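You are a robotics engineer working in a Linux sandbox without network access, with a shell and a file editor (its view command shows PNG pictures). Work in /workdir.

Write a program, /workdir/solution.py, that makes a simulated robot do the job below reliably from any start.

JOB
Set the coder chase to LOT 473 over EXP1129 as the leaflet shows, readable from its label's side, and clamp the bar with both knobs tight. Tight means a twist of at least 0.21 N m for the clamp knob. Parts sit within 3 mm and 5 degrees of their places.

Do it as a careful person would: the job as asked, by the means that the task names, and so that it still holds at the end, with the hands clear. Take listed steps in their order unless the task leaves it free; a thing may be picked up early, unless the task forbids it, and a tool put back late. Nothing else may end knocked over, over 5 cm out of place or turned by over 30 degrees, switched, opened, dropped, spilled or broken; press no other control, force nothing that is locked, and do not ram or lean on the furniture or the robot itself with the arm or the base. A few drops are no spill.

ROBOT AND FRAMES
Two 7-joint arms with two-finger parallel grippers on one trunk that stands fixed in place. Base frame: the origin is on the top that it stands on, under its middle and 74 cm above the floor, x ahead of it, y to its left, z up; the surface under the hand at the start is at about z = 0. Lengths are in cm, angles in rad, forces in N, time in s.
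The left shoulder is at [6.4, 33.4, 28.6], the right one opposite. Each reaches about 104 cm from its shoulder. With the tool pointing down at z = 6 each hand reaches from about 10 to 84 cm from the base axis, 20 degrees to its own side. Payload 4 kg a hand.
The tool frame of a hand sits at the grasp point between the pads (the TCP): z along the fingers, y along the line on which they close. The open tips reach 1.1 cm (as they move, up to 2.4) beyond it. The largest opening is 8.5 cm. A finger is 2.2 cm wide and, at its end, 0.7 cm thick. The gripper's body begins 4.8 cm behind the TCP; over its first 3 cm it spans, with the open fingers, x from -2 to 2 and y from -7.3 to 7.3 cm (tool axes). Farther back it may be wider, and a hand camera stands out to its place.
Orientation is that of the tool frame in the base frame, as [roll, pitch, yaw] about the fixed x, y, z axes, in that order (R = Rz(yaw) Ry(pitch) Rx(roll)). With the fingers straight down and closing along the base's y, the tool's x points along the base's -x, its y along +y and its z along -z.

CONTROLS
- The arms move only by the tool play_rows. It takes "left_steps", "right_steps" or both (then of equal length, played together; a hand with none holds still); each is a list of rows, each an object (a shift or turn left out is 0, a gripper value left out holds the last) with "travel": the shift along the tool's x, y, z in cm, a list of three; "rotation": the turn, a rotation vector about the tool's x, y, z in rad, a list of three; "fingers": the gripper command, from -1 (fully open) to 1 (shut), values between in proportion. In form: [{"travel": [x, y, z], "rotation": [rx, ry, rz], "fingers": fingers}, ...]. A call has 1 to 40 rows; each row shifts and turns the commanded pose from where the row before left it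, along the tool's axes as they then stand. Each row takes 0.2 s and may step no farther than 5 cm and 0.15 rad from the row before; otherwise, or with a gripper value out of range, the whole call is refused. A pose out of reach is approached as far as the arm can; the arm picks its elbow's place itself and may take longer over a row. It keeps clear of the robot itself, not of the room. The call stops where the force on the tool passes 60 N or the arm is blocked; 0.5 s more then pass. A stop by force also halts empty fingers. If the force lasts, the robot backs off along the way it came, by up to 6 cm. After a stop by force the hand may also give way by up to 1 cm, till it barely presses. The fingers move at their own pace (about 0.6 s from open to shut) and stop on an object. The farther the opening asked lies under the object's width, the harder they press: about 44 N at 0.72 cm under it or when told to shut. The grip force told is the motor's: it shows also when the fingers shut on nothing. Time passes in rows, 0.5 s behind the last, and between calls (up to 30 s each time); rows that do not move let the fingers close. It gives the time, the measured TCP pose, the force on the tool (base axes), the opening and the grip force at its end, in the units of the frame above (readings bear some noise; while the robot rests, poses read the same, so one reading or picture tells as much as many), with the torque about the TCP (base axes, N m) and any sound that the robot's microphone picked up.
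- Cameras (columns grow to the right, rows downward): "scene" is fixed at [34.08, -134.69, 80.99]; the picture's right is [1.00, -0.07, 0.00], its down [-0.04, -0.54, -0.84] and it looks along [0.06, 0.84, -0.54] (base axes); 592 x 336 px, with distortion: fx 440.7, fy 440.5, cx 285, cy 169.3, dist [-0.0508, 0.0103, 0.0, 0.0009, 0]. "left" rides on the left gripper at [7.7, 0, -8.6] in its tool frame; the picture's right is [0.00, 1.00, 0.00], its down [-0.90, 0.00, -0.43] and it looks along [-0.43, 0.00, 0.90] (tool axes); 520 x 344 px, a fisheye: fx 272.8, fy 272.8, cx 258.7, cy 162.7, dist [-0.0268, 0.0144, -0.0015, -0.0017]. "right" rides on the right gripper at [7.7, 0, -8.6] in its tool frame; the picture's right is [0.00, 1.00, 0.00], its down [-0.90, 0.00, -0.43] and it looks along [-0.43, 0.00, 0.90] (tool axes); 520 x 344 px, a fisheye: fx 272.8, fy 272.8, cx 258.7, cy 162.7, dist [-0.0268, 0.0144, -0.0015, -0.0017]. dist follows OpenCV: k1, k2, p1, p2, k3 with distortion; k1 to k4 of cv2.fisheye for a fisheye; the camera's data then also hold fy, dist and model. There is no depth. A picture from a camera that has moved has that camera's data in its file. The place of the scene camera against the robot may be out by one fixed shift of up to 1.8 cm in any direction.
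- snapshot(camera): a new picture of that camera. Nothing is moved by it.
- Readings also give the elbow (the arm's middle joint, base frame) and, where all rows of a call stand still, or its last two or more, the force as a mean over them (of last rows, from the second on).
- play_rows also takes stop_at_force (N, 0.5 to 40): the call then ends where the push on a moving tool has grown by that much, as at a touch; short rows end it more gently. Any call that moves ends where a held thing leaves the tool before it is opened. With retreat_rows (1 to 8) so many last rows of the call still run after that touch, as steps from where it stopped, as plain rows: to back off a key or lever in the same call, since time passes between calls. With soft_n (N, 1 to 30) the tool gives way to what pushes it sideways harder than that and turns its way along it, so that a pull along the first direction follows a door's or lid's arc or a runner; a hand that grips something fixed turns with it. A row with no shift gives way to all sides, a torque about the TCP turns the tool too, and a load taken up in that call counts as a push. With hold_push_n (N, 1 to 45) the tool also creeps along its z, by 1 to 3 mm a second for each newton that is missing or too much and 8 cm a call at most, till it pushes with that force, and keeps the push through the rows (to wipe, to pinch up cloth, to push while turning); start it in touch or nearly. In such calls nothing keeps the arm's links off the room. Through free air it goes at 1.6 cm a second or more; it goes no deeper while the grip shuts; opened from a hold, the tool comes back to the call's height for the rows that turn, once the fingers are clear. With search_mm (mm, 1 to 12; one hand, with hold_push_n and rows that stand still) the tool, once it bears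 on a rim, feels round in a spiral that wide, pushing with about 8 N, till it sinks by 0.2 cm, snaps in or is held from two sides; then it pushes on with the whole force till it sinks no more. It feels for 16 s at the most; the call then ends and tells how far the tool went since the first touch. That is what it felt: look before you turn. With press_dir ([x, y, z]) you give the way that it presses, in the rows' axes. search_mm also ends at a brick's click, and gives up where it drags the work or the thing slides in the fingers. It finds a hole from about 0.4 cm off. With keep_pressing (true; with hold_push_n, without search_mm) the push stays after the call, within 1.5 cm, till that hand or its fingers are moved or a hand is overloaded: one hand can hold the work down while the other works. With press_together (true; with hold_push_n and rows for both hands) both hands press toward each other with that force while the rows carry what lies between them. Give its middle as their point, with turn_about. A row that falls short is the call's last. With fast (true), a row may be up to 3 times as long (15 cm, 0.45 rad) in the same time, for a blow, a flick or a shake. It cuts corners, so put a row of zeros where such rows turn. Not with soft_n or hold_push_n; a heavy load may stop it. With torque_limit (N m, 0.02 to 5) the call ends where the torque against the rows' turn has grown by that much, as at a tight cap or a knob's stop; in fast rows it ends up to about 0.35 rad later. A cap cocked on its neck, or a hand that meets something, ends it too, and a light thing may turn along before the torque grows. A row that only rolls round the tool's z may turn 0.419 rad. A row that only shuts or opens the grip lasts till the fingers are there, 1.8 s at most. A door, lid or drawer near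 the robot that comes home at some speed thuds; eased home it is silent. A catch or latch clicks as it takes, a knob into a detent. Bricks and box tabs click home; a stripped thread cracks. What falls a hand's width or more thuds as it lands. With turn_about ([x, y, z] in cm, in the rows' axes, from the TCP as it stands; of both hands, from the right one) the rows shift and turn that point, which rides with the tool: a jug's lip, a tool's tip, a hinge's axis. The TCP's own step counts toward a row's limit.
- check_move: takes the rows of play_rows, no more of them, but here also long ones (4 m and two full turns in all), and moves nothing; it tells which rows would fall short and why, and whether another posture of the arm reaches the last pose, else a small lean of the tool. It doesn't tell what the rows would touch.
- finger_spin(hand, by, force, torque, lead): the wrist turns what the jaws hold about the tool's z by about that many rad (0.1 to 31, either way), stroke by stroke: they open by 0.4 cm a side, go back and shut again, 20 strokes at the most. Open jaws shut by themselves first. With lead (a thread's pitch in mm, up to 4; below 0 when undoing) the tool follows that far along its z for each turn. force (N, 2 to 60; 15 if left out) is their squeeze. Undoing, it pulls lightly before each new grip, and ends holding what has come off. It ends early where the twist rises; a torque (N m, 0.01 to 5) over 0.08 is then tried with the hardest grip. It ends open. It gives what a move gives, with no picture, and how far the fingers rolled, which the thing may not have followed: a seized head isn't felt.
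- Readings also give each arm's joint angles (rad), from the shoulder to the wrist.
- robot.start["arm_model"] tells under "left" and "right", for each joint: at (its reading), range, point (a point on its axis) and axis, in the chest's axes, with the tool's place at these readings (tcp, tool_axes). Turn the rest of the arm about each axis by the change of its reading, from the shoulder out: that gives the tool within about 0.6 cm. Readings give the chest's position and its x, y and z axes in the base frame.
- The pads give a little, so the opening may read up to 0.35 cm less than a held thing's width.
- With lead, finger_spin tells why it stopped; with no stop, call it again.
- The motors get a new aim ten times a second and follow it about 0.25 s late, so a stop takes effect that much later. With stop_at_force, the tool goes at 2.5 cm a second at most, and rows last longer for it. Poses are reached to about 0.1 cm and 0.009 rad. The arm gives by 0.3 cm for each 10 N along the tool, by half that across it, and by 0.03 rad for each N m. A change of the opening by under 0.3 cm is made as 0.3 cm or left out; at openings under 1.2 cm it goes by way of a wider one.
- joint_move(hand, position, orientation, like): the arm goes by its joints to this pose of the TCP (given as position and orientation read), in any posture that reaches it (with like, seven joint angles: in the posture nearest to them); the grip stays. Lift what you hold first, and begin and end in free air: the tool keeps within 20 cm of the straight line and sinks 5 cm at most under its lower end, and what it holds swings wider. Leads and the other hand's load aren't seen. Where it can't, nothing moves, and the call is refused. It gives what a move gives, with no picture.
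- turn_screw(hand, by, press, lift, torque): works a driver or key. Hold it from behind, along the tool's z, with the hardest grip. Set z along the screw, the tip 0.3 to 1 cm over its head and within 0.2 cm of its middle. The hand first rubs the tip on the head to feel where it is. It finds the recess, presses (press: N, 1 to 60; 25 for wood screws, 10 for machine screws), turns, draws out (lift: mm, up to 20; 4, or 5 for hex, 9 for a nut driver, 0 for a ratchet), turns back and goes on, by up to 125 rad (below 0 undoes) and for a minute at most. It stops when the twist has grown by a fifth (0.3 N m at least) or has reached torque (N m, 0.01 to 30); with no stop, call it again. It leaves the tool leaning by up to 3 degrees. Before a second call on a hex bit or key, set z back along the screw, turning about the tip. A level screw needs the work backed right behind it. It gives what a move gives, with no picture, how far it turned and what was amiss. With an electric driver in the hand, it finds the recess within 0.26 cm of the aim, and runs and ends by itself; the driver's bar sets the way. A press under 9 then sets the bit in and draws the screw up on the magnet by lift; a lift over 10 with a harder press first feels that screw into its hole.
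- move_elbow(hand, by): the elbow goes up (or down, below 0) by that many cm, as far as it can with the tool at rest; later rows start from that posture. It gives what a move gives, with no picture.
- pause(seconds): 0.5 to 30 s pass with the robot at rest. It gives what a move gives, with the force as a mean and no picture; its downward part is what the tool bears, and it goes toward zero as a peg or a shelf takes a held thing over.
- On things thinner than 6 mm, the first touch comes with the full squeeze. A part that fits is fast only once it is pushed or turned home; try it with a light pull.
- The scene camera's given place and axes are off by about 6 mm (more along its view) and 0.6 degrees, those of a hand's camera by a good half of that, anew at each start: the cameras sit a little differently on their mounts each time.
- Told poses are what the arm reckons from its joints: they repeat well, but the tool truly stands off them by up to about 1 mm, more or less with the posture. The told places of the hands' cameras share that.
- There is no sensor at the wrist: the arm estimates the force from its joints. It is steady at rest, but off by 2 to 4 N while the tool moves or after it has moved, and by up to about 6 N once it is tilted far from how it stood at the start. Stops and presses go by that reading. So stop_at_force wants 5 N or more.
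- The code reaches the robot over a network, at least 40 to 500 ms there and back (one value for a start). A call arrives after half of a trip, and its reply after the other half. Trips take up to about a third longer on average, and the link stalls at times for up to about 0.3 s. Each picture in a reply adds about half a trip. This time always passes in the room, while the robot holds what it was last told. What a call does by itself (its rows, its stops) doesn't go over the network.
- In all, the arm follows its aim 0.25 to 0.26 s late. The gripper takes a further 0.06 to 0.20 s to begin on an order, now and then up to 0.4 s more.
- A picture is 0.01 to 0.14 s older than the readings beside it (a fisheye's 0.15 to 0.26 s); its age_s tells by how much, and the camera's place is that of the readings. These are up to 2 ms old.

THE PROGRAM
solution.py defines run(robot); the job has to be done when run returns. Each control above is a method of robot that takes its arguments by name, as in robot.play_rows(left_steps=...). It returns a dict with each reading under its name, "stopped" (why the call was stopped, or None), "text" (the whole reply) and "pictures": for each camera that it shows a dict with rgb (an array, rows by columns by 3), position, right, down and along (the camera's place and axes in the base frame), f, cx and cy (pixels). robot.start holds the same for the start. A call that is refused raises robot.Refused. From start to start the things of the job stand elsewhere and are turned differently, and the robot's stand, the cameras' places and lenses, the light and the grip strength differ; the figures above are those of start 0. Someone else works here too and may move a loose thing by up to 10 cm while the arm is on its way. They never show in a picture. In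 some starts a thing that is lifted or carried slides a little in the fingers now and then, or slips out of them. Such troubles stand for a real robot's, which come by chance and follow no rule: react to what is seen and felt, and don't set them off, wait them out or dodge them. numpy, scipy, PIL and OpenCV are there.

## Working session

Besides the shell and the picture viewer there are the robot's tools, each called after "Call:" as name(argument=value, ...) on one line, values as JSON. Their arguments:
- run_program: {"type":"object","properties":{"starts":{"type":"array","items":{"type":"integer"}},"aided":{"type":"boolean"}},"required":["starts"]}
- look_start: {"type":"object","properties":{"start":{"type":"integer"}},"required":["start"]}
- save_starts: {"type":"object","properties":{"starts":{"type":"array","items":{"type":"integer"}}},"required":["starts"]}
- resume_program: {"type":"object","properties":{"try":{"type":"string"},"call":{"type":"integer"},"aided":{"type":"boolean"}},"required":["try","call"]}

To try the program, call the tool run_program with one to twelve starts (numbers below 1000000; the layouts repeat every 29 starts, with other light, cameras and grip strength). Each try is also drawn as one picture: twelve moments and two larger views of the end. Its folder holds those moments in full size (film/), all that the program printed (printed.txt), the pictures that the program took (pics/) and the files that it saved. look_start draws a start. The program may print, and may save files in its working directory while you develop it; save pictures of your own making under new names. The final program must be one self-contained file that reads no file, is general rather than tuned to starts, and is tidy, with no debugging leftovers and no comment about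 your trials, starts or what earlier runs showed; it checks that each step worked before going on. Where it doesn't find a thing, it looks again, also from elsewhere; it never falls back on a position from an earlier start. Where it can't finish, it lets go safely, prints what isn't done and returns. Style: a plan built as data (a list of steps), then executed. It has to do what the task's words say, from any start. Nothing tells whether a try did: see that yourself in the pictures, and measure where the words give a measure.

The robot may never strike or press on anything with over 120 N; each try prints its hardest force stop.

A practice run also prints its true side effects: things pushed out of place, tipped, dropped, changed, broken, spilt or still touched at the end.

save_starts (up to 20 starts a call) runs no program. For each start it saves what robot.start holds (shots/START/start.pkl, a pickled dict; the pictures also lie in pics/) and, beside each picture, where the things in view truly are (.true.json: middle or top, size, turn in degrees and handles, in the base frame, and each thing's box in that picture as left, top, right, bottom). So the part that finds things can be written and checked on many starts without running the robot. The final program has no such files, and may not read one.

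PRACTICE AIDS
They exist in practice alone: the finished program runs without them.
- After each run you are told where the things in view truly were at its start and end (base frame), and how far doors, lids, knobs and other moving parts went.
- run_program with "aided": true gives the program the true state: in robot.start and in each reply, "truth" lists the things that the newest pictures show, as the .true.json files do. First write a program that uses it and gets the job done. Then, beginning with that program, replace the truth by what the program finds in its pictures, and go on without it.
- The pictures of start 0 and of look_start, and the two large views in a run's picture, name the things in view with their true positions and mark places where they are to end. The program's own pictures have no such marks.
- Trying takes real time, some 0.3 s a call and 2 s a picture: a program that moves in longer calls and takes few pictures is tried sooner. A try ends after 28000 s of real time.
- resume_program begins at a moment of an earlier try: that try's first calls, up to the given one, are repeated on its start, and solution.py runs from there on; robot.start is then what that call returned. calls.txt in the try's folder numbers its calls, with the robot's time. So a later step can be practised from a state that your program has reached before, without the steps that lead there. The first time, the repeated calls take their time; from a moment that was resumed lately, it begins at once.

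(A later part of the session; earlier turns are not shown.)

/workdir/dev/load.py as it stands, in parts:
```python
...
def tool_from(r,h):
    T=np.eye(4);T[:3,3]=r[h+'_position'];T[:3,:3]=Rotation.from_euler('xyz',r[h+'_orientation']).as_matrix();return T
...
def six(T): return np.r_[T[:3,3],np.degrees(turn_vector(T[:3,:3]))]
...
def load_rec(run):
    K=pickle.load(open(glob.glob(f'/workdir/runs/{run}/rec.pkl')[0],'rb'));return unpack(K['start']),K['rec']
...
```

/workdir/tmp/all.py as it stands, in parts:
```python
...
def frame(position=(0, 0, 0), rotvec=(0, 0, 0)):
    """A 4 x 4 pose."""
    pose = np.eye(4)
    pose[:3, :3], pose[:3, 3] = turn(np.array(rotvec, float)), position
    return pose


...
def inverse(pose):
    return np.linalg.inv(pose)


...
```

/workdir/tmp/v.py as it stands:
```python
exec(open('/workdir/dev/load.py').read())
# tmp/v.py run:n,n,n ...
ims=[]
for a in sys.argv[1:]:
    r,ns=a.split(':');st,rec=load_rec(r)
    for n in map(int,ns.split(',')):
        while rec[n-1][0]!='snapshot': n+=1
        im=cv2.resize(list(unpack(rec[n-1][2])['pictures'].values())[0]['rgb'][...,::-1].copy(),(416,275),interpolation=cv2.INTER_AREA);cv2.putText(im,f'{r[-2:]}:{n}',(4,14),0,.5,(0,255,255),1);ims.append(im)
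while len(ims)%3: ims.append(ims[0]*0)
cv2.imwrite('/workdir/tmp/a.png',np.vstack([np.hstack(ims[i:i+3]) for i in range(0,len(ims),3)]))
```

Call:
run_program(starts=[142,143,144,145,146,147,148,149,150,151])

```text
start 142: the program ran to its end; ended at 1526 s after 762 calls; force stops 0; side effects: none; picture: runs/050_start142/film.png
truly, at the start (base frame, cm): coder chase middle [35.4, -25.6, 3.4], turned -44.0 degrees; letter l type block middle [64.0, -39.8, 1.9], turned -55.0 degrees; letter o type block middle [29.5, 4.8, 1.9], turned -146.0 degrees; letter t type block middle [32.5, -41.8, 1.9], turned 80.0 degrees; four type block middle [23.3, 11.5, 1.9], turned 86.0 degrees; seven type block middle [23.1, -27.3, 1.9], turned -99.0 degrees; three type block middle [26.6, 1.4, 1.9], turned 64.0 degrees; letter e type block middle [65.4, -27.1, 1.9], turned 157.0 degrees; letter x type block middle [8.6, -22.0, 1.9], turned 45.0 degrees; letter p type block middle [56.6, -61.6, 1.9], turned 140.0 degrees; one type block middle [1.3, -11.2, 1.9], turned -93.0 degrees; one type block middle [31.5, -56.0, 1.9], turned -57.0 degrees; two type block middle [29.0, -3.2, 1.9], turned -129.0 degrees; nine type block middle [65.7, -49.3, 1.9], turned -134.0 degrees; clamp bar middle [43.6, -14.8, 0.5], turned 115.0 degrees; clamp knob middle [15.3, -24.2, 1.0], turned 120.0 degrees
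truly, at the end (base frame, cm): coder chase middle [35.4, -25.6, 3.4], turned -44.0 degrees; letter l type block middle [32.3, -19.0, 2.3], turned -44.0 degrees; letter o type block middle [33.9, -20.6, 2.3], turned -44.0 degrees; letter t type block middle [35.5, -22.2, 2.3], turned -44.0 degrees; four type block middle [38.8, -25.3, 2.3], turned -44.0 degrees; seven type block middle [40.4, -26.8, 2.3], turned -44.0 degrees; three type block middle [42.0, -28.4, 2.3], turned -44.0 degrees; letter e type block middle [28.6, -22.8, 2.3], turned -44.0 degrees; letter x type block middle [30.3, -24.3, 2.3], turned -44.0 degrees; letter p type block middle [31.9, -25.9, 2.3], turned -44.0 degrees; one type block middle [33.6, -27.5, 2.3], turned -44.0 degrees; one type block middle [35.2, -29.1, 2.3], turned -44.0 degrees; two type block middle [36.8, -30.6, 2.3], turned -44.0 degrees; nine type block middle [38.5, -32.1, 2.3], turned -43.0 degrees; clamp bar middle [35.3, -25.5, 4.7], turned 136.0 degrees; clamp knob middle [28.0, -18.5, 6.1], turned 110.0 degrees
The chase is set and clamped.

start 143: the program ran to its end; ended at 1337 s after 821 calls; force stops 0; side effects: none; picture: runs/050_start143/film.png
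truly, at the start (base frame, cm): coder chase middle [36.4, -24.8, 3.4], turned -47.0 degrees; letter l type block middle [37.1, -40.4, 1.9], turned -44.0 degrees; letter t type block middle [53.0, -58.4, 1.9], turned 87.0 degrees; four type block middle [40.8, -5.5, 1.9], turned 66.0 degrees; seven type block middle [24.3, -26.0, 1.9], turned 100.0 degrees; three type block middle [29.7, -2.5, 1.9], turned 158.0 degrees; letter e type block middle [56.9, -25.9, 1.9], turned -94.0 degrees; letter x type block middle [28.5, 3.6, 1.9], turned -148.0 degrees; letter p type block middle [48.1, -15.8, 1.9], turned -61.0 degrees; one type block middle [6.9, -5.1, 1.9], turned -108.0 degrees; one type block middle [59.7, -56.3, 1.9], turned -51.0 degrees; two type block middle [14.3, 2.8, 1.9], turned -127.0 degrees; nine type block middle [28.3, -50.0, 1.9], turned 169.0 degrees; clamp bar middle [43.1, -19.1, 0.5], turned -45.0 degrees; clamp knob middle [21.3, 2.5, 1.0], turned -90.0 degrees; clamp knob middle [65.1, -31.1, 1.0], turned 155.0 degrees
truly, at the end (base frame, cm): coder chase middle [36.4, -24.7, 3.4], turned -47.0 degrees; letter l type block middle [33.7, -18.1, 2.3], turned -47.0 degrees; letter o type block middle [35.3, -19.7, 2.3], turned -47.0 degrees; letter t type block middle [36.7, -21.3, 2.3], turned -47.0 degrees; four type block middle [39.8, -24.7, 2.3], turned -47.0 degrees; seven type block middle [41.4, -26.3, 2.3], turned -47.0 degrees; three type block middle [42.9, -28.0, 2.3], turned -47.0 degrees; letter e type block middle [29.9, -21.6, 2.3], turned -47.0 degrees; letter x type block middle [31.4, -23.2, 2.3], turned -47.0 degrees; letter p type block middle [32.9, -24.9, 2.3], turned -47.0 degrees; one type block middle [34.5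, -26.6, 2.3], turned -47.0 degrees; one type block middle [36.0, -28.2, 2.3], turned -47.0 degrees; two type block middle [37.5, -29.8, 2.3], turned -47.0 degrees; nine type block middle [39.1, -31.5, 2.3], turned -46.0 degrees; clamp bar middle [36.4, -24.8, 4.7], turned -47.0 degrees; clamp knob middle [29.4, -17.3, 6.1], turned -171.0 degrees
set 1 in line 2: the type 1 was not gripped
The chase is set and clamped.

start 144: the program ran to its end; ended at 1476 s after 882 calls; force stops 0; side effects: none; picture: runs/050_start144/film.png
truly, at the start (base frame, cm): coder chase middle [28.2, 24.6, 3.4], turned -136.0 degrees; letter l type block middle [16.2, 37.2, 1.9], turned 36.0 degrees; letter o type block middle [26.1, 47.1, 1.9], turned -87.0 degrees; letter t type block middle [23.6, 34.5, 1.9], turned -132.0 degrees; four type block middle [55.7, 30.3, 1.9], turned -11.0 degrees; seven type block middle [-4.2, 19.9, 1.9], turned -43.0 degrees; three type block middle [60.4, 48.0, 1.9], turned 176.0 degrees; letter e type block middle [20.8, 2.7, 1.9], turned 95.0 degrees; letter x type block middle [48.1, 23.1, 1.9], turned 144.0 degrees; letter p type block middle [0.1, 16.3, 1.9], turned -172.0 degrees; one type block middle [35.4, 45.6, 1.9], turned -163.0 degrees; one type block middle [44.8, 19.4, 1.9], turned -126.0 degrees; two type block middle [35.9, 59.2, 1.9], turned 52.0 degrees; nine type block middle [9.7, -6.3, 1.9], turned -15.0 degrees; clamp bar middle [36.0, 19.6, 0.5], turned -134.0 degrees; clamp knob middle [27.4, 58.8, 1.0], turned 147.0 degrees
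truly, at the end (base frame, cm): coder chase middle [28.2, 24.6, 3.4], turned -136.0 degrees; letter l type block middle [34.8, 27.4, 2.3], turned -137.0 degrees; letter o type block middle [33.2, 25.8, 2.3], turned -136.0 degrees; letter t type block middle [31.6, 24.2, 2.3], turned -136.0 degrees; four type block middle [28.3, 21.2, 2.3], turned -136.0 degrees; seven type block middle [26.6, 19.6, 2.3], turned -136.0 degrees; three type block middle [25.0, 18.1, 2.3], turned -136.0 degrees; letter e type block middle [31.3, 31.1, 2.3], turned -136.0 degrees; letter x type block middle [29.6, 29.6, 2.3], turned -136.0 degrees; letter p type block middle [28.0, 28.0, 2.3], turned -136.0 degrees; one type block middle [26.3, 26.5, 2.3], turned -136.0 degrees; one type block middle [24.7, 24.9, 2.3], turned -137.0 degrees; two type block middle [23.1, 23.4, 2.3], turned -136.0 degrees; nine type block middle [21.5, 21.8, 2.3], turned -137.0 degrees; clamp bar middle [28.1, 24.6, 4.7], turned -136.0 degrees; clamp knob middle [20.8, 17.6, 6.1], turned 7.0 degrees
lay the bar over the studs: the bar has slid too far in the fingers
The chase is set and clamped.

start 145: the program ran to its end; ended at 1335 s after 783 calls; force stops 0; side effects: none; picture: runs/050_start145/film.png
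truly, at the start (base frame, cm): coder chase middle [39.8, -25.9, 3.4], turned -35.0 degrees; letter l type block middle [34.9, -52.3, 1.9], turned -76.0 degrees; letter o type block middle [28.7, -40.8, 1.9], turned 172.0 degrees; letter t type block middle [68.4, -43.1, 1.9], turned -80.0 degrees; four type block middle [26.1, 5.5, 1.9], turned 92.0 degrees; seven type block middle [21.6, -22.5, 1.9], turned -40.0 degrees; three type block middle [12.9, 4.6, 1.9], turned 145.0 degrees; letter e type block middle [57.8, -55.3, 1.9], turned 121.0 degrees; letter x type block middle [6.9, -12.4, 1.9], turned -141.0 degrees; letter p type block middle [31.7, -35.5, 1.9], turned 134.0 degrees; one type block middle [35.5, -2.9, 1.9], turned 113.0 degrees; one type block middle [61.9, -39.2, 1.9], turned -135.0 degrees; two type block middle [22.8, 0.3, 1.9], turned -155.0 degrees; nine type block middle [72.8, -39.3, 1.9], turned 168.0 degrees; clamp bar middle [52.6, -20.2, 0.5], turned -52.0 degrees; clamp knob middle [31.0, -8.1, 1.0], turned 175.0 degrees
truly, at the end (base frame, cm): coder chase middle [39.8, -25.8, 3.4], turned -35.0 degrees; letter l type block middle [35.8, -19.9, 2.3], turned -35.0 degrees; letter o type block middle [37.6, -21.2, 2.3], turned -35.0 degrees; letter t type block middle [39.5, -22.5, 2.3], turned -35.0 degrees; four type block middle [43.2, -25.0, 2.3], turned -35.0 degrees; seven type block middle [45.0, -26.3, 2.3], turned -35.0 degrees; three type block middle [46.9, -27.6, 2.3], turned -35.0 degrees; letter e type block middle [32.8, -24.1, 2.3], turned -35.0 degrees; letter x type block middle [34.7, -25.4, 2.3], turned -35.0 degrees; letter p type block middle [36.4, -26.7, 2.3], turned -35.0 degrees; one type block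 middle [38.3, -28.0, 2.3], turned -35.0 degrees; one type block middle [40.2, -29.3, 2.3], turned -35.0 degrees; two type block middle [42.1, -30.6, 2.3], turned -35.0 degrees; nine type block middle [43.9, -31.8, 2.3], turned -35.0 degrees; clamp bar middle [39.8, -25.9, 4.7], turned -35.0 degrees; clamp knob middle [31.5, -20.0, 6.1], turned 138.0 degrees
The chase is set and clamped.

start 146: the program ran to its end; ended at 1530 s after 878 calls; force stops 0; side effects: none; picture: runs/050_start146/film.png
truly, at the start (base frame, cm): coder chase middle [21.5, 1.0, 3.4], turned -90.0 degrees; letter l type block middle [36.4, -12.1, 1.9], turned -36.0 degrees; letter o type block middle [7.7, 6.2, 1.9], turned -155.0 degrees; letter t type block middle [19.5, -37.6, 1.9], turned -172.0 degrees; four type block middle [31.8, 23.7, 1.9], turned 1.0 degrees; seven type block middle [9.5, -15.7, 1.9], turned -140.0 degrees; three type block middle [40.4, 26.8, 1.9], turned -175.0 degrees; letter e type block middle [10.5, -25.1, 1.9], turned 154.0 degrees; letter x type block middle [0.5, 17.4, 1.9], turned -37.0 degrees; letter p type block middle [35.0, -32.9, 1.9], turned 152.0 degrees; one type block middle [32.7, 37.0, 1.9], turned -81.0 degrees; one type block middle [29.2, -35.5, 1.9], turned 51.0 degrees; two type block middle [8.3, 22.2, 1.9], turned -65.0 degrees; nine type block middle [1.3, -24.5, 1.9], turned 96.0 degrees; clamp bar middle [34.6, 6.9, 0.5], turned -83.0 degrees; clamp knob middle [11.5, -6.6, 1.0], turned -76.0 degrees
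truly, at the end (base frame, cm): coder chase middle [21.5, 1.0, 3.4], turned -90.0 degrees; letter l type block middle [24.1, 7.8, 2.3], turned -90.0 degrees; letter o type block middle [24.1, 5.5, 2.3], turned -90.0 degrees; letter t type block middle [24.0, 3.3, 2.3], turned -90.0 degrees; four type block middle [24.1, -1.3, 2.3], turned -90.0 degrees; seven type block middle [24.1, -3.5, 2.3], turned -90.0 degrees; three type block middle [24.0, -5.7, 2.3], turned -90.0 degrees; letter e type block middle [18.9, 7.8, 2.3], turned -90.0 degrees; letter x type block middle [18.9, 5.5, 2.3], turned -90.0 degrees; letter p type block middle [18.9, 3.3, 2.3], turned -90.0 degrees; one type block middle [18.8, -1.3, 2.3], turned -90.0 degrees; one type block middle [18.9, 1.0, 2.3], turned -90.0 degrees; two type block middle [18.9, -3.5, 2.3], turned -90.0 degrees; nine type block middle [18.9, -5.8, 2.3], turned -90.0 degrees; clamp bar middle [21.5, 1.0, 4.7], turned -90.0 degrees; clamp knob middle [21.5, -9.2, 6.1], turned -110.0 degrees
set O in line 1: the type O has to be taken in another way
set T in line 1: the type T has to be taken in another way
The chase is set and clamped.

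start 147: the program ran to its end; ended at 2481 s after 903 calls; force stops 0; side effects: none; picture: runs/050_start147/film.png
truly, at the start (base frame, cm): coder chase middle [38.7, -26.4, 3.4], turned -54.0 degrees; letter l type block middle [66.8, -39.7, 1.9], turned 143.0 degrees; letter o type block middle [57.2, -21.6, 1.9], turned -26.0 degrees; letter t type block middle [40.9, -48.6, 1.9], turned -77.0 degrees; four type block middle [24.8, -33.5, 1.9], turned 18.0 degrees; seven type block middle [35.2, -39.3, 1.9], turned 176.0 degrees; three type block middle [5.7, -19.2, 1.9], turned 28.0 degrees; letter e type block middle [63.3, -36.4, 1.9], turned -44.0 degrees; letter x type block middle [20.4, -38.6, 1.9], turned -51.0 degrees; letter p type block middle [64.6, -28.1, 1.9], turned -110.0 degrees; one type block middle [48.3, -11.7, 1.9], turned -50.0 degrees; one type block middle [49.8, -55.5, 1.9], turned 151.0 degrees; two type block middle [26.2, 0.1, 1.9], turned -161.0 degrees; nine type block middle [37.6, -58.9, 1.9], turned -66.0 degrees; clamp bar middle [46.9, -19.0, 0.5], turned -46.0 degrees; clamp knob middle [38.2, -4.9, 1.0], turned -69.0 degrees
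truly, at the end (base frame, cm): coder chase middle [38.6, -26.5, 3.4], turned -54.0 degrees; letter l type block middle [36.8, -19.4, 2.3], turned -54.0 degrees; letter o type block middle [38.1, -21.3, 2.3], turned -54.0 degrees; letter t type block middle [39.4, -23.1, 2.3], turned -55.0 degrees; four type block middle [42.0, -26.8, 2.3], turned -54.0 degrees; letter e type block middle [32.5, -22.5, 2.3], turned -55.0 degrees; letter x type block middle [33.9, -24.3, 2.3], turned -54.0 degrees; letter p type block middle [35.2, -26.1, 2.3], turned -54.0 degrees; one type block middle [36.5, -28.0, 2.3], turned -54.0 degrees; one type block middle [37.8, -29.8, 2.3], turned -55.0 degrees; two type block middle [39.1, -31.6, 2.3], turned -54.0 degrees; nine type block middle [40.5, -33.4, 2.3], turned -54.0 degrees; clamp bar middle [38.3, -26.6, 6.0], turned -56.0 degrees; clamp knob middle [38.2, -4.9, 1.0], turned -69.0 degrees; clamp knob middle [37.6, -44.7, 1.0], turned -155.0 degrees; leaflet middle [58.2, -2.4, 13.3], turned -44.0 degrees
set O in line 1: the type O was not gripped
lay the bar over the studs: the bar slipped out of the fingers
lay the bar over the studs: the bar is not in sight
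lay the bar over the studs: the bar does not lie on the type
lay the bar over the studs: the bar was not gripped
lay the bar over the studs: the bar is not in sight
lay the bar over the studs: the bar is not in sight
lay the bar over the studs: the bar is not in sight
lay the bar over the studs: the bar is not in sight
Not done: lay the bar over the studs; put a knob on the left stud; put a knob on the right stud; tighten the left knob; tighten the right knob; clear the hands

start 148: the program ran to its end; ended at 1548 s after 804 calls; force stops 0; side effects: none; picture: runs/050_start148/film.png
truly, at the start (base frame, cm): coder chase middle [35.7, -26.5, 3.4], turned -45.0 degrees; letter l type block middle [66.5, -45.2, 1.9], turned -151.0 degrees; letter o type block middle [33.5, -2.2, 1.9], turned -105.0 degrees; letter t type block middle [24.8, -42.5, 1.9], turned 47.0 degrees; four type block middle [18.7, -25.3, 1.9], turned -152.0 degrees; seven type block middle [34.4, -52.9, 1.9], turned -31.0 degrees; three type block middle [27.0, -2.6, 1.9], turned 11.0 degrees; letter e type block middle [70.7, -39.1, 1.9], turned 98.0 degrees; letter x type block middle [24.2, 1.7, 1.9], turned 87.0 degrees; letter p type block middle [55.4, -56.2, 1.9], turned -119.0 degrees; one type block middle [35.8, 7.5, 1.9], turned 164.0 degrees; one type block middle [33.8, -45.5, 1.9], turned -143.0 degrees; two type block middle [15.2, 4.7, 1.9], turned 54.0 degrees; nine type block middle [59.2, -37.3, 1.9], turned -115.0 degrees; clamp bar middle [50.3, -23.7, 0.5], turned 121.0 degrees; clamp knob middle [40.2, -11.1, 1.0], turned 94.0 degrees
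truly, at the end (base frame, cm): coder chase middle [35.7, -26.5, 3.4], turned -45.0 degrees; letter o type block middle [34.4, -21.5, 2.3], turned -45.0 degrees; letter t type block middle [35.9, -23.1, 2.3], turned -45.0 degrees; four type block middle [39.1, -26.3, 2.3], turned -45.0 degrees; seven type block middle [40.7, -27.9, 2.3], turned -45.0 degrees; three type block middle [42.4, -29.5, 2.3], turned -45.0 degrees; letter e type block middle [29.1, -23.6, 2.3], turned -45.0 degrees; letter x type block middle [30.7, -25.2, 2.3], turned -45.0 degrees; letter p type block middle [32.3, -26.8, 2.3], turned -45.0 degrees; one type block middle [35.4, -30.0, 2.3], turned -45.0 degrees; one type block middle [33.9, -28.4, 2.3], turned -46.0 degrees; two type block middle [37.1, -31.6, 2.3], turned -45.0 degrees; nine type block middle [38.6, -33.2, 2.3], turned -46.0 degrees; clamp bar middle [35.7, -26.5, 4.7], turned 135.0 degrees; clamp knob middle [42.9, -33.8, 6.1], turned 14.0 degrees; clamp knob middle [28.5, -19.3, 6.1], turned -24.0 degrees
set O in line 1: the type O was not gripped
The chase is set and clamped.

start 149: the program ran to its end; ended at 1336 s after 829 calls; force stops 0; side effects: none; picture: runs/050_start149/film.png
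truly, at the start (base frame, cm): coder chase middle [36.1, -27.8, 3.4], turned -54.0 degrees; letter l type block middle [47.6, -61.3, 1.9], turned 73.0 degrees; letter o type block middle [27.0, -6.7, 2.0], turned 68.0 degrees; letter t type block middle [56.3, -55.4, 1.9], turned -147.0 degrees; four type block middle [4.4, -23.2, 1.9], turned 65.0 degrees; seven type block middle [40.3, -47.6, 1.9], turned -96.0 degrees; three type block middle [32.0, 7.7, 1.9], turned -67.0 degrees; letter e type block middle [43.5, -55.0, 1.9], turned 83.0 degrees; letter x type block middle [6.7, -14.1, 1.9], turned -55.0 degrees; letter p type block middle [55.3, -30.3, 1.9], turned 12.0 degrees; one type block middle [27.1, 2.9, 1.9], turned -167.0 degrees; one type block middle [71.4, -48.8, 1.9], turned -29.0 degrees; two type block middle [44.9, -13.9, 1.9], turned -46.0 degrees; nine type block middle [25.8, -36.4, 1.9], turned -112.0 degrees; clamp bar middle [42.2, -18.5, 0.5], turned -47.0 degrees; clamp knob middle [19.4, 5.7, 1.0], turned -44.0 degrees
truly, at the end (base frame, cm): coder chase middle [36.1, -27.7, 3.4], turned -54.0 degrees; letter l type block middle [34.2, -20.7, 2.3], turned -54.0 degrees; letter o type block middle [35.5, -22.6, 2.3], turned -54.0 degrees; letter t type block middle [36.9, -24.4, 2.3], turned -54.0 degrees; four type block middle [39.5, -28.0, 2.3], turned -54.0 degrees; seven type block middle [40.9, -29.9, 2.3], turned -54.0 degrees; three type block middle [42.2, -31.7, 2.3], turned -54.0 degrees; letter e type block middle [30.0, -23.8, 2.3], turned -54.0 degrees; letter x type block middle [31.4, -25.6, 2.3], turned -54.0 degrees; letter p type block middle [32.7, -27.4, 2.3], turned -53.0 degrees; one type block middle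 [35.3, -31.1, 2.3], turned -55.0 degrees; one type block middle [34.0, -29.3, 2.3], turned -54.0 degrees; two type block middle [36.7, -32.9, 2.3], turned -54.0 degrees; nine type block middle [38.0, -34.7, 2.3], turned -55.0 degrees; clamp bar middle [36.2, -27.7, 4.7], turned -54.0 degrees; clamp knob middle [30.1, -19.5, 6.1], turned -131.0 degrees
set T in line 1: the type T was not gripped
The chase is set and clamped.

start 150: the program ran to its end; ended at 1408 s after 867 calls; force stops 0; side effects: none; picture: runs/050_start150/film.png
truly, at the start (base frame, cm): coder chase middle [28.8, -31.7, 3.4], turned -12.0 degrees; letter l type block middle [58.6, -38.2, 1.9], turned -23.0 degrees; letter o type block middle [31.4, 5.8, 1.9], turned -39.0 degrees; letter t type block middle [39.7, -47.9, 1.9], turned -151.0 degrees; four type block middle [41.3, -11.3, 1.9], turned -47.0 degrees; seven type block middle [28.9, -56.5, 1.9], turned -42.0 degrees; three type block middle [8.9, -24.1, 1.9], turned 139.0 degrees; letter e type block middle [59.1, -56.6, 1.9], turned -16.0 degrees; letter x type block middle [13.1, 2.4, 1.9], turned -164.0 degrees; letter p type block middle [71.6, -42.3, 1.9], turned 30.0 degrees; one type block middle [33.7, -14.4, 1.9], turned -54.0 degrees; one type block middle [71.9, -35.3, 1.9], turned -114.0 degrees; two type block middle [32.6, -6.4, 1.9], turned -141.0 degrees; nine type block middle [43.5, -40.1, 1.9], turned 91.0 degrees; clamp bar middle [51.3, -23.9, 0.5], turned -28.0 degrees; clamp knob middle [24.6, 5.1, 1.0], turned -85.0 degrees
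truly, at the end (base frame, cm): coder chase middle [28.8, -31.6, 3.4], turned -12.0 degrees; letter l type block middle [22.8, -27.6, 2.3], turned -13.0 degrees; letter o type block middle [25.0, -28.1, 2.3], turned -12.0 degrees; letter t type block middle [27.2, -28.7, 2.3], turned -12.0 degrees; four type block middle [31.6, -29.6, 2.3], turned -12.0 degrees; seven type block middle [33.8, -30.0, 2.3], turned -12.0 degrees; three type block middle [36.0, -30.5, 2.3], turned -12.0 degrees; letter e type block middle [21.7, -32.8, 2.3], turned -12.0 degrees; letter x type block middle [23.9, -33.2, 2.3], turned -12.0 degrees; letter p type block middle [26.1, -33.7, 2.3], turned -12.0 degrees; one type block middle [30.5, -34.7, 2.3], turned -13.0 degrees; one type block middle [28.3, -34.2, 2.3], turned -12.0 degrees; two type block middle [32.7, -35.1, 2.3], turned -12.0 degrees; nine type block middle [34.9, -35.6, 2.3], turned -12.0 degrees; clamp bar middle [28.9, -31.6, 4.7], turned -12.0 degrees; clamp knob middle [38.8, -33.8, 6.1], turned 174.0 degrees
set 7 in line 1: the type 7 was not gripped
The chase is set and clamped.

start 151: the program ran to its end; ended at 1563 s after 811 calls; force stops 0; side effects: none; picture: runs/050_start151/film.png
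truly, at the start (base frame, cm): coder chase middle [35.7, -26.5, 3.4], turned -45.0 degrees; letter l type block middle [39.9, -8.7, 1.9], turned -1.0 degrees; letter o type block middle [6.3, -13.5, 1.9], turned 41.0 degrees; letter t type block middle [51.0, -17.4, 1.9], turned 15.0 degrees; four type block middle [11.1, 5.2, 1.9], turned 116.0 degrees; seven type block middle [62.5, -28.8, 1.9], turned 111.0 degrees; three type block middle [21.5, -27.4, 1.9], turned 132.0 degrees; letter e type block middle [71.8, -46.3, 1.9], turned 33.0 degrees; letter x type block middle [20.7, 1.0, 1.9], turned -123.0 degrees; letter p type block middle [60.6, -39.8, 2.0], turned 4.0 degrees; one type block middle [27.0, -0.5, 1.9], turned 7.0 degrees; one type block middle [33.3, -53.5, 1.9], turned 31.0 degrees; two type block middle [56.6, -27.1, 1.9], turned 168.0 degrees; nine type block middle [40.1, -42.5, 1.9], turned -154.0 degrees; clamp bar middle [40.6, -19.0, 0.5], turned 136.0 degrees; clamp knob middle [25.8, -35.4, 1.0], turned -16.0 degrees
truly, at the end (base frame, cm): coder chase middle [35.7, -26.5, 3.4], turned -45.0 degrees; letter l type block middle [32.8, -19.9, 2.3], turned -45.0 degrees; letter o type block middle [34.4, -21.5, 2.3], turned -45.0 degrees; letter t type block middle [35.9, -23.1, 2.3], turned -45.0 degrees; four type block middle [39.1, -26.3, 2.3], turned -45.0 degrees; seven type block middle [40.8, -27.9, 2.3], turned -45.0 degrees; three type block middle [42.4, -29.5, 2.3], turned -45.0 degrees; letter e type block middle [29.0, -23.6, 2.3], turned -45.0 degrees; letter x type block middle [30.7, -25.2, 2.3], turned -45.0 degrees; letter p type block middle [32.3, -26.8, 2.3], turned -45.0 degrees; one type block middle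 [33.9, -28.3, 2.3], turned -45.0 degrees; one type block middle [35.5, -30.0, 2.3], turned -45.0 degrees; two type block middle [37.0, -31.5, 2.3], turned -46.0 degrees; nine type block middle [38.6, -33.2, 2.3], turned -45.0 degrees; clamp bar middle [35.7, -26.5, 4.7], turned 135.0 degrees; clamp knob middle [42.9, -33.8, 6.1], turned -35.0 degrees
The chase is set and clamped.
```

```bash
cd /workdir; dev/lg 050_start147 150 | awk '/===== 14/{f=1} f' | grep -v joint_move | awk '/^bar \[/{n++; if(n>6) next} {print}' | head -90; grep -h twists runs/050_*/log.txt | cut -c1-140
```

```text
===== 14 lay the bar over the studs 751.2 call 381
  bar met [0.986,1.0,1.0]
  fit bar  1.0
take right the bar [0.257,0.376,0,0,0,0.309] [46.949,-18.924,1.0,-45.691] 0 5.0 [1.8,0,1.662,180.0,0,0]
feel [-0.062,0.018,-0.008,-0.034,0.286,0.145] [-2.2,-0.8,0.5]
gripped 2.95 22.8
  bar met [0.917,1.0,1.0]
  fit bar  1.0
held [-0.009,-0.045,-0.039,-0.121,0.463,0.056] False
  bar met [0.25,0.863,0.5]
  fit bar  0.863
load [-0.021,-0.006,-0.265,-0.023,-1.447,-0.107]
  signs 0
chase met [0.25,0.979,1.0]
chase fit [-0.003,-0.032,0,0,0,0.099]
# 397 play_rows {'stop_at_force': 8.0} stopped in row 3  779.9
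feel [-0.046,-0.036,-2.18,0.135,0.404,-0.386] [-1.4,-1.0,-1.7]
# 398 play_rows {'hold_push_n': 6,'search_mm': 4,'press_dir': [0.005999964000064818,0.004592554777518574,0.9999714540288703]} stopped in row 2 (right 
searched [-0.097,0.083,-1.47,0.247,0.745,-0.904] [('stopped','stopped in row 2 (right hand): it sank and bears again,or is held from two sides; the co
# 400 play_rows {} stopped in row 3 (right hand): the held thing left the tool 790.0
forget the bar [38.524,-26.295,12.706,-53.343]
TROUBLE the bar slipped out of the fingers
  bar met [0.216,0.422,0]
  fit bar  0
seated [0.043,-0.143,0.009,0.003,0.745,0.149] False
  signs 9
chase fit [0.101,-0.111,0,0,0,-0.036]
  bar met [0.122,0.232,0.125]
  fit bar  0
seated [-0.003,0.018,0.021,0,0.563,0.269] False
bar [34.663,-28.429,1.0,124.0] 40.097
bar [7.663,-46.929,1.0,136.0] 61.123
bar [7.663,-46.929,1.0,136.0] 61.123
bar [26.663,-66.429,1.0,136.0] 67.044
bar [26.663,-66.429,1.0,136.0] 60.572
bar [26.663,-66.429,1.0,136.0] 64.637
posture left [1.852,0.005,0.012,1.552,0.103,1.719,-1.497] [1.508,0.014,-0.33,1.543,0.106,1.717,-1.496]
TROUBLE the bar is not in sight
  bar met [0,0,0]
  fit bar  0
seated [0,0,0,0,0,0] False
  signs 8
chase fit [-0.011,-0.002,0,0,0,-0.02]
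  bar met [0.103,0.927,0.188]
  fit bar  0.927
seated [0.01,-0.016,2.521,-0.003,-9.002,-1.002] True
TROUBLE the bar does not lie on the type
  bar met [0.176,0.618,0.469]
  fit bar  0.618
take right the bar [-0.316,-0.346,0,0,0,-0.817] [38.175,-26.362,7.618,-56.126] 0 5.0 [1.8,0,1.662,180.0,0,0]
feel [0.01,0.008,-0.011,0.228,-0.011,0.08] [-2.1,0.3,-0.8]
gripped 0 17.0
  bar met [0.077,0.278,1.0]
  fit bar  0.278
held [0,0,0,0,0,0] True
forget the bar [38.175,-26.362,7.618,-56.126]
TROUBLE the bar was not gripped
  bar met [0.297,0.431,0.062]
  fit bar  0
seated [0.023,-0.128,1.041,0.006,-4.221,-0.22] False
  signs 9
chase fit [-0.034,-0.017,0,0,0,-0.025]
  bar met [0.122,0.25,0.062]
  fit bar  0
seated [0.001,0.007,0.005,-0.002,0.605,0.248] False
TROUBLE the bar is not in sight
  bar met [0,0,0]
  fit bar  0
seated [0,0,0,0,0,0] False
  signs 9
chase fit [0.026,0.035,0,0,0,-0.001]
  bar met [0.127,0.398,0]
  fit bar  0
seated [-0.001,0.045,1.889,0,8.028,-0.239] False
TROUBLE the bar is not in sight
  bar met [0,0,0]
  fit bar  0
seated [0,0,0,0,0,0] False
  signs 13
chase fit [-0.011,-0.083,0,0,0,0.228]
  bar met [0.246,0.667,0]
  fit bar  0
seated [-0.01,-0.084,3.143,0.008,-13.555,-0.362] False
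TROUBLE the bar is not in sight
  bar met [0,0,0]
  fit bar  0
seated [0,0,0,0,0,0] False
  signs 13
chase fit [-0.027,0.018,0,0,0,0.052]
  bar met [0.254,0.437,0]
twists [0.22, 0.11, 0.03, 0.43, 0.52] 0.0 23.9
twists [0.39, 0.3, 0.27, 0.1, -0.01, 0.36, 0.39, 0.21, 0.11, 0.02] 0.09 23.8
twists [0.36, 0.42, 0.58] -0.01 33.3
twists [0.29, 0.24, 0.27, 0.66] 0.06 32.8
twists [0.44, 0.55] -0.02 35.9
twists [0.23, 0.38, 0.63] -0.06 37.8
twists [0.49, 0.33, 0.19, 0.17, -0.08, 0.29, 0.36, 0.31, 0.25, 0.15] -0.04 26.8
twists [-0.09, 0.37, 0.44, 0.21, 0.07, -0.01, -0.13, 0.39, 0.32, 0.2] -0.03 26.6
twists [0.44, 0.19, -0.09, 0.4, 0.49] -0.07 31.5
twists [0.13, 0.75] -0.08 31.7
twists [0.19, 0.12, 0.45, 0.49] -0.08 29.9
twists [0.12, 0.25, 0.36, 0.27, 0.25, 0.0, -0.01, 0.47] -0.01 28.3
twists [0.06, -0.17, -0.1, -0.05, -0.01, -0.05, -0.04, 0.05, -0.04, 0.07] -0.01 28.7
twists [0.0, 0.51] -0.06 26.3
twists [-0.01, 0.65] -0.06 28.9
twists [-0.01, 0.46] -0.05 29.3
twists [-0.13, 0.38, 0.41, 0.24, 0.11, 0.14, 0.29, 0.19, 0.28, 0.23] -0.03 29.1
twists [0.52, 0.35, 0.21, 0.22, 0.05, 0.49] -0.05 27.4
twists [0.43, 0.55] -0.06 27.6
twists [0.16, 0.02, 0.03, 0.35, 0.42, 0.44, 0.28, 0.21, 0.16, 0.24] -0.09 25.0
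twists [0.16, 0.08, 0.0, 0.36, 0.35, 0.23, 0.2, 0.05, 0.12, 0.33] 0.08 24.5
twists [0.17, 0.54] -0.03 38.0
twists [0.23, 0.32, 0.6] -0.02 38.4
twists [0.38, 0.12, 0.4, 0.52] 0.05 37.9
```

```bash
cd /workdir; grep -n "snap\|TROUBLE\|seated\|gripped" runs/050_start147/log.txt | awk -F: '$1>0' | sed -n '/# 39[0-9]/,$p' | grep -B1 "seated\|gripped" | grep snap | head -20; grep -n "# 39[0-9]\|# 40[0-9]" runs/050_start147/log.txt | cut -c1-160
```

```text
450:# 403 snap right
456:# 406 snap right
572:# 493 snap right
578:# 496 snap right
587:# 502 snap right
593:# 507 snap right
599:# 513 snap right
605:# 516 snap right
729:# 612 snap right
735:# 615 snap right
849:# 700 snap left
855:# 703 snap left
979:# 798 snap left
987:# 803 snap left
431:# 390 snap right
435:# 393 joint_move {'hand': 'right'}  776.0
436:# 394 snap right
443:# 397 play_rows {'stop_at_force': 8.0} stopped in row 3 (right hand): the force on the tool changed by as much as was asked 779.9
445:# 398 play_rows {'hold_push_n': 6, 'search_mm': 4, 'press_dir': [0.005999964000064818, 0.004592554777518574, 0.9999714540288703]} stopped in row 2 (right ha
447:# 400 play_rows {} stopped in row 3 (right hand): the held thing left the tool 790.0
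450:# 403 snap right
454:# 404 joint_move {'hand': 'right'}  796.7
455:# 405 joint_move {'hand': 'right'}  800.7
456:# 406 snap right
462:# 407 joint_move {'hand': 'right'}  803.5
463:# 408 snap right
465:# 409 joint_move {'hand': 'right'}  809.0
```

```bash
cd /workdir; python3 tmp/v.py 050_start147:394,403,406,493,496,502,507,513,516 2>&1 | tail -3; python3 - <<'E'
exec(open('/workdir/dev/load.py').read())
st,rec=load_rec('050_start147')
for i in range(394,403):
    k,a,r=rec[i]
    print(i+1,k,{x:(len(y) if 'steps' in x else y) for x,y in a.items()} if k!='snapshot' else '')
    if k=='play_rows': print('   ',r['right_position'],r['right_orientation'],r['right_contact_force'],r['right_moment'],r['right_gripper_width'],r['right_gripper_force'],r['stopped'],[ (k,v) for k,v in r.items() if k.startswith(('the','sound'))])
E
```

```text
395 check_move {'right_steps': 4}
396 play_rows {'right_steps': 4}
    [39.83, -27.74, 10.4] [-3.134, 0.008, -0.943] [-0.7, -0.7, -2.5] [-0.01, -0.23, 0.0] 2.95 22.8 None []
397 play_rows {'right_steps': 5, 'stop_at_force': 8.0}
    [39.83, -27.72, 9.07] [-3.137, 0.006, -0.939] [-1.4, -1.0, -1.7] [0.29, 0.03, 0.17] 2.95 22.5 stopped in row 3 (right hand): the force on the tool changed by as much as was asked; the commanded pose now lies on the row's line, as far along as the tool got []
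398 play_rows {'right_steps': 2, 'hold_push_n': 6, 'search_mm': 4, 'press_dir': [0.005999964000064818, 0.004592554777518574, 0.9999714540288703]}
    [39.7, -27.74, 8.56] [-3.135, 0.0, -0.93] [-1.1, -0.8, -1.6] [0.18, -0.03, -0.08] 2.95 23.2 stopped in row 2 (right hand): it sank and bears again, or is held from two sides; the commanded pose is now the measured one [('the right tool went since the first touch', [-0.19, -0.01, -0.48])]
399 check_move {'right_steps': 4}
400 play_rows {'right_steps': 4}
    [39.64, -27.74, 14.68] [-3.131, -0.004, -0.93] [-1.8, -1.3, -0.9] [0.18, -0.41, -0.04] 0.0 19.0 stopped in row 3 (right hand): the held thing left the tool; the commanded pose is now the measured one []
401 play_rows {'left_steps': 1}
    [39.66, -27.73, 14.64] [-3.135, -0.002, -0.931] [-1.9, -1.3, -0.8] [0.16, -0.43, -0.01] 0.0 18.8 None []
402 play_rows {'right_steps': 1}
    [39.66, -27.74, 14.7] [-3.13, -0.005, -0.93] [-1.9, -1.3, -1.0] [0.07, -0.39, 0.03] 4.18 0.0 None []
403 snapshot 
```

View /workdir/tmp/a.png

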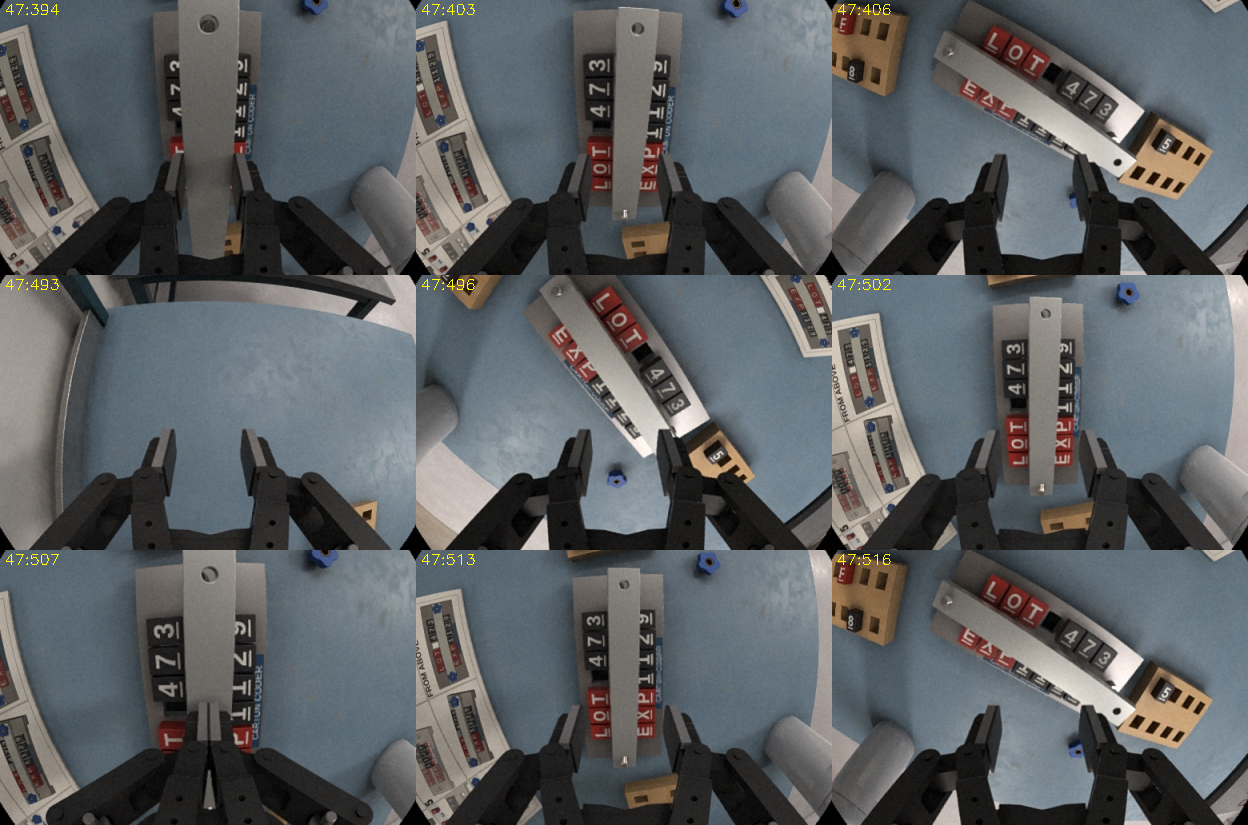

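```bash
cd /workdir; cat > tmp/track.py <<'E'
exec(open('/workdir/dev/load.py').read())
rows=[]
for r in ['050_start142','050_start145','050_start149','050_start151','050_start144']:
    st,rec=load_rec(r);prev=st;last=None
    for i,(k,a,x) in enumerate(rec):
        if k in('snapshot','check_move') or not isinstance(x,dict): continue
        if k=='play_rows' and not x['stopped'] and 'hold_push_n' not in a:
            for h in('left','right'):
                if h+'_steps' in a:
                    T0=tool_from(prev,h);T=T0.copy()
                    for s in a[h+'_steps']: T=T@frame(s.get('travel',(0,0,0)),s.get('rotation',(0,0,0)))
                    e=six(inverse(T)@tool_from(x,h));m=six(inverse(T0)@T)
                    rows.append((np.linalg.norm(m[:3]),np.linalg.norm(m[3:]),*e,'stop_at_force' in a, any('fingers' in s for s in a[h+'_steps'])))
        prev=x
R=np.array(rows)
for lo,hi in((0,0.001),(0.001,0.3),(0.3,1),(1,3),(3,6),(6,20)):
  for rl,rh in((0,3),(3,200)):
    s=(R[:,0]>=lo)&(R[:,0]<hi)&(R[:,1]>=rl)&(R[:,1]<rh)
    if s.sum(): print(lo,hi,rl,s.sum(),np.round(R[s,2:8].std(axis=0),3).tolist(), np.round(np.median(np.abs(R[s,2:8]),axis=0),3).tolist())
E
python3 tmp/track.py
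```

```text
0 0.001 0 908 [0.034, 0.041, 0.03, 0.13, 0.1, 0.171] [0.007, 0.014, 0.01, 0.0, 0.0, 0.0]
0 0.001 3 377 [0.035, 0.045, 0.016, 0.189, 0.162, 0.256] [0.022, 0.025, 0.02, 0.13, 0.105, 0.152]
0.001 0.3 0 30 [0.036, 0.042, 0.034, 0.156, 0.156, 0.161] [0.036, 0.033, 0.028, 0.115, 0.115, 0.119]
0.001 0.3 3 331 [0.04, 0.042, 0.031, 0.176, 0.192, 0.18] [0.026, 0.029, 0.025, 0.112, 0.14, 0.129]
1 3 0 138 [0.048, 0.045, 0.05, 0.193, 0.173, 0.201] [0.036, 0.034, 0.043, 0.094, 0.115, 0.126]
1 3 3 1 [0.0, 0.0, 0.0, 0.0, 0.0, 0.0] [0.054, 0.003, 0.058, 0.125, 0.065, 0.31]
3 6 0 187 [0.042, 0.045, 0.053, 0.174, 0.179, 0.193] [0.028, 0.033, 0.03, 0.097, 0.115, 0.144]
3 6 3 2 [0.016, 0.044, 0.042, 0.064, 0.129, 0.024] [0.021, 0.044, 0.042, 0.209, 0.226, 0.092]
6 20 0 207 [0.043, 0.044, 0.061, 0.095, 0.114, 0.057] [0.028, 0.031, 0.03, 0.0, 0.0, 0.0]
```

```bash
cd /workdir; cat > tmp/track2.py <<'E'
exec(open('/workdir/dev/load.py').read())
C=[];E=[]
for r in ['050_start142','050_start145','050_start149','050_start151','050_start144']:
    st,rec=load_rec(r);prev=st;cams={'left':[],'right':[]}
    def told(d): return frame(d['position'],Rotation.from_matrix(np.array([d['right'],d['down'],d['along']],float).T).as_rotvec())
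    seq=[]
    for i,(k,a,x) in enumerate(rec):
        if k=='snapshot' and a['camera']!='scene':
            h=a['camera'];P=told(x['pictures'][h]);cams[h].append(inverse(tool_from(prev,h))@P);seq.append((i,h,P))
        elif k!='check_move' and k!='snapshot' and isinstance(x,dict): prev=x
    M={}
    for h,c in cams.items():
        d=np.array([six(inverse(c[0])@T) for T in c]);m=d.mean(0);M[h]=c[0]@frame(m[:3],np.radians(m[3:]));print(r,h,len(c),np.round(d.std(0),3).tolist())
    for (i,h,P),(j,g,Q) in zip(seq,seq[1:]):
        mid=[(k,a,x) for k,a,x in rec[i+1:j] if k!='check_move']
        if h==g and mid and all(k=='play_rows' and isinstance(x,dict) and not x['stopped'] and 'hold_push_n' not in a and h+'_steps' in a for k,a,x in mid):
            T=P@inverse(M[h])
            for k,a,x in mid:
                for s in a[h+'_steps']: T=T@frame(s.get('travel',(0,0,0)),s.get('rotation',(0,0,0)))
            E.append((len(mid),*six(inverse(T)@Q@inverse(M[h]))))
E=np.array(E)
for n in np.unique(E[:,0]):
    s=E[:,0]==n;print(n,s.sum(),np.round(E[s,1:].std(0),3).tolist(),np.round(np.median(np.abs(E[s,1:]),0),3).tolist())
print([k for k in rec[i][2].keys()][:8])
E
python3 tmp/track2.py
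```

```text
050_start142 left 24 [0.041, 0.034, 0.022, 0.051, 0.056, 0.051]
050_start142 right 61 [0.046, 0.037, 0.025, 0.05, 0.059, 0.08]
050_start145 left 12 [0.059, 0.045, 0.038, 0.058, 0.087, 0.197]
050_start145 right 77 [0.058, 0.047, 0.03, 0.055, 0.037, 0.063]
050_start149 left 23 [0.026, 0.03, 0.023, 0.064, 0.05, 0.041]
050_start149 right 74 [0.048, 0.036, 0.025, 0.052, 0.059, 0.048]
050_start151 left 35 [0.042, 0.037, 0.026, 0.051, 0.07, 0.092]
050_start151 right 60 [0.068, 0.046, 0.033, 0.065, 0.065, 0.045]
050_start144 left 45 [0.031, 0.031, 0.021, 0.07, 0.055, 0.056]
050_start144 right 60 [0.041, 0.039, 0.031, 0.068, 0.059, 0.039]
1.0 20 [0.034, 0.033, 0.028, 0.184, 0.145, 0.178] [0.023, 0.02, 0.022, 0.128, 0.082, 0.156]
3.0 89 [0.044, 0.041, 0.04, 0.188, 0.193, 0.229] [0.03, 0.026, 0.031, 0.141, 0.153, 0.164]
4.0 52 [0.039, 0.042, 0.036, 0.176, 0.18, 0.194] [0.028, 0.028, 0.03, 0.104, 0.114, 0.176]
['stopped', 'text', 'taken', 'pictures']
```

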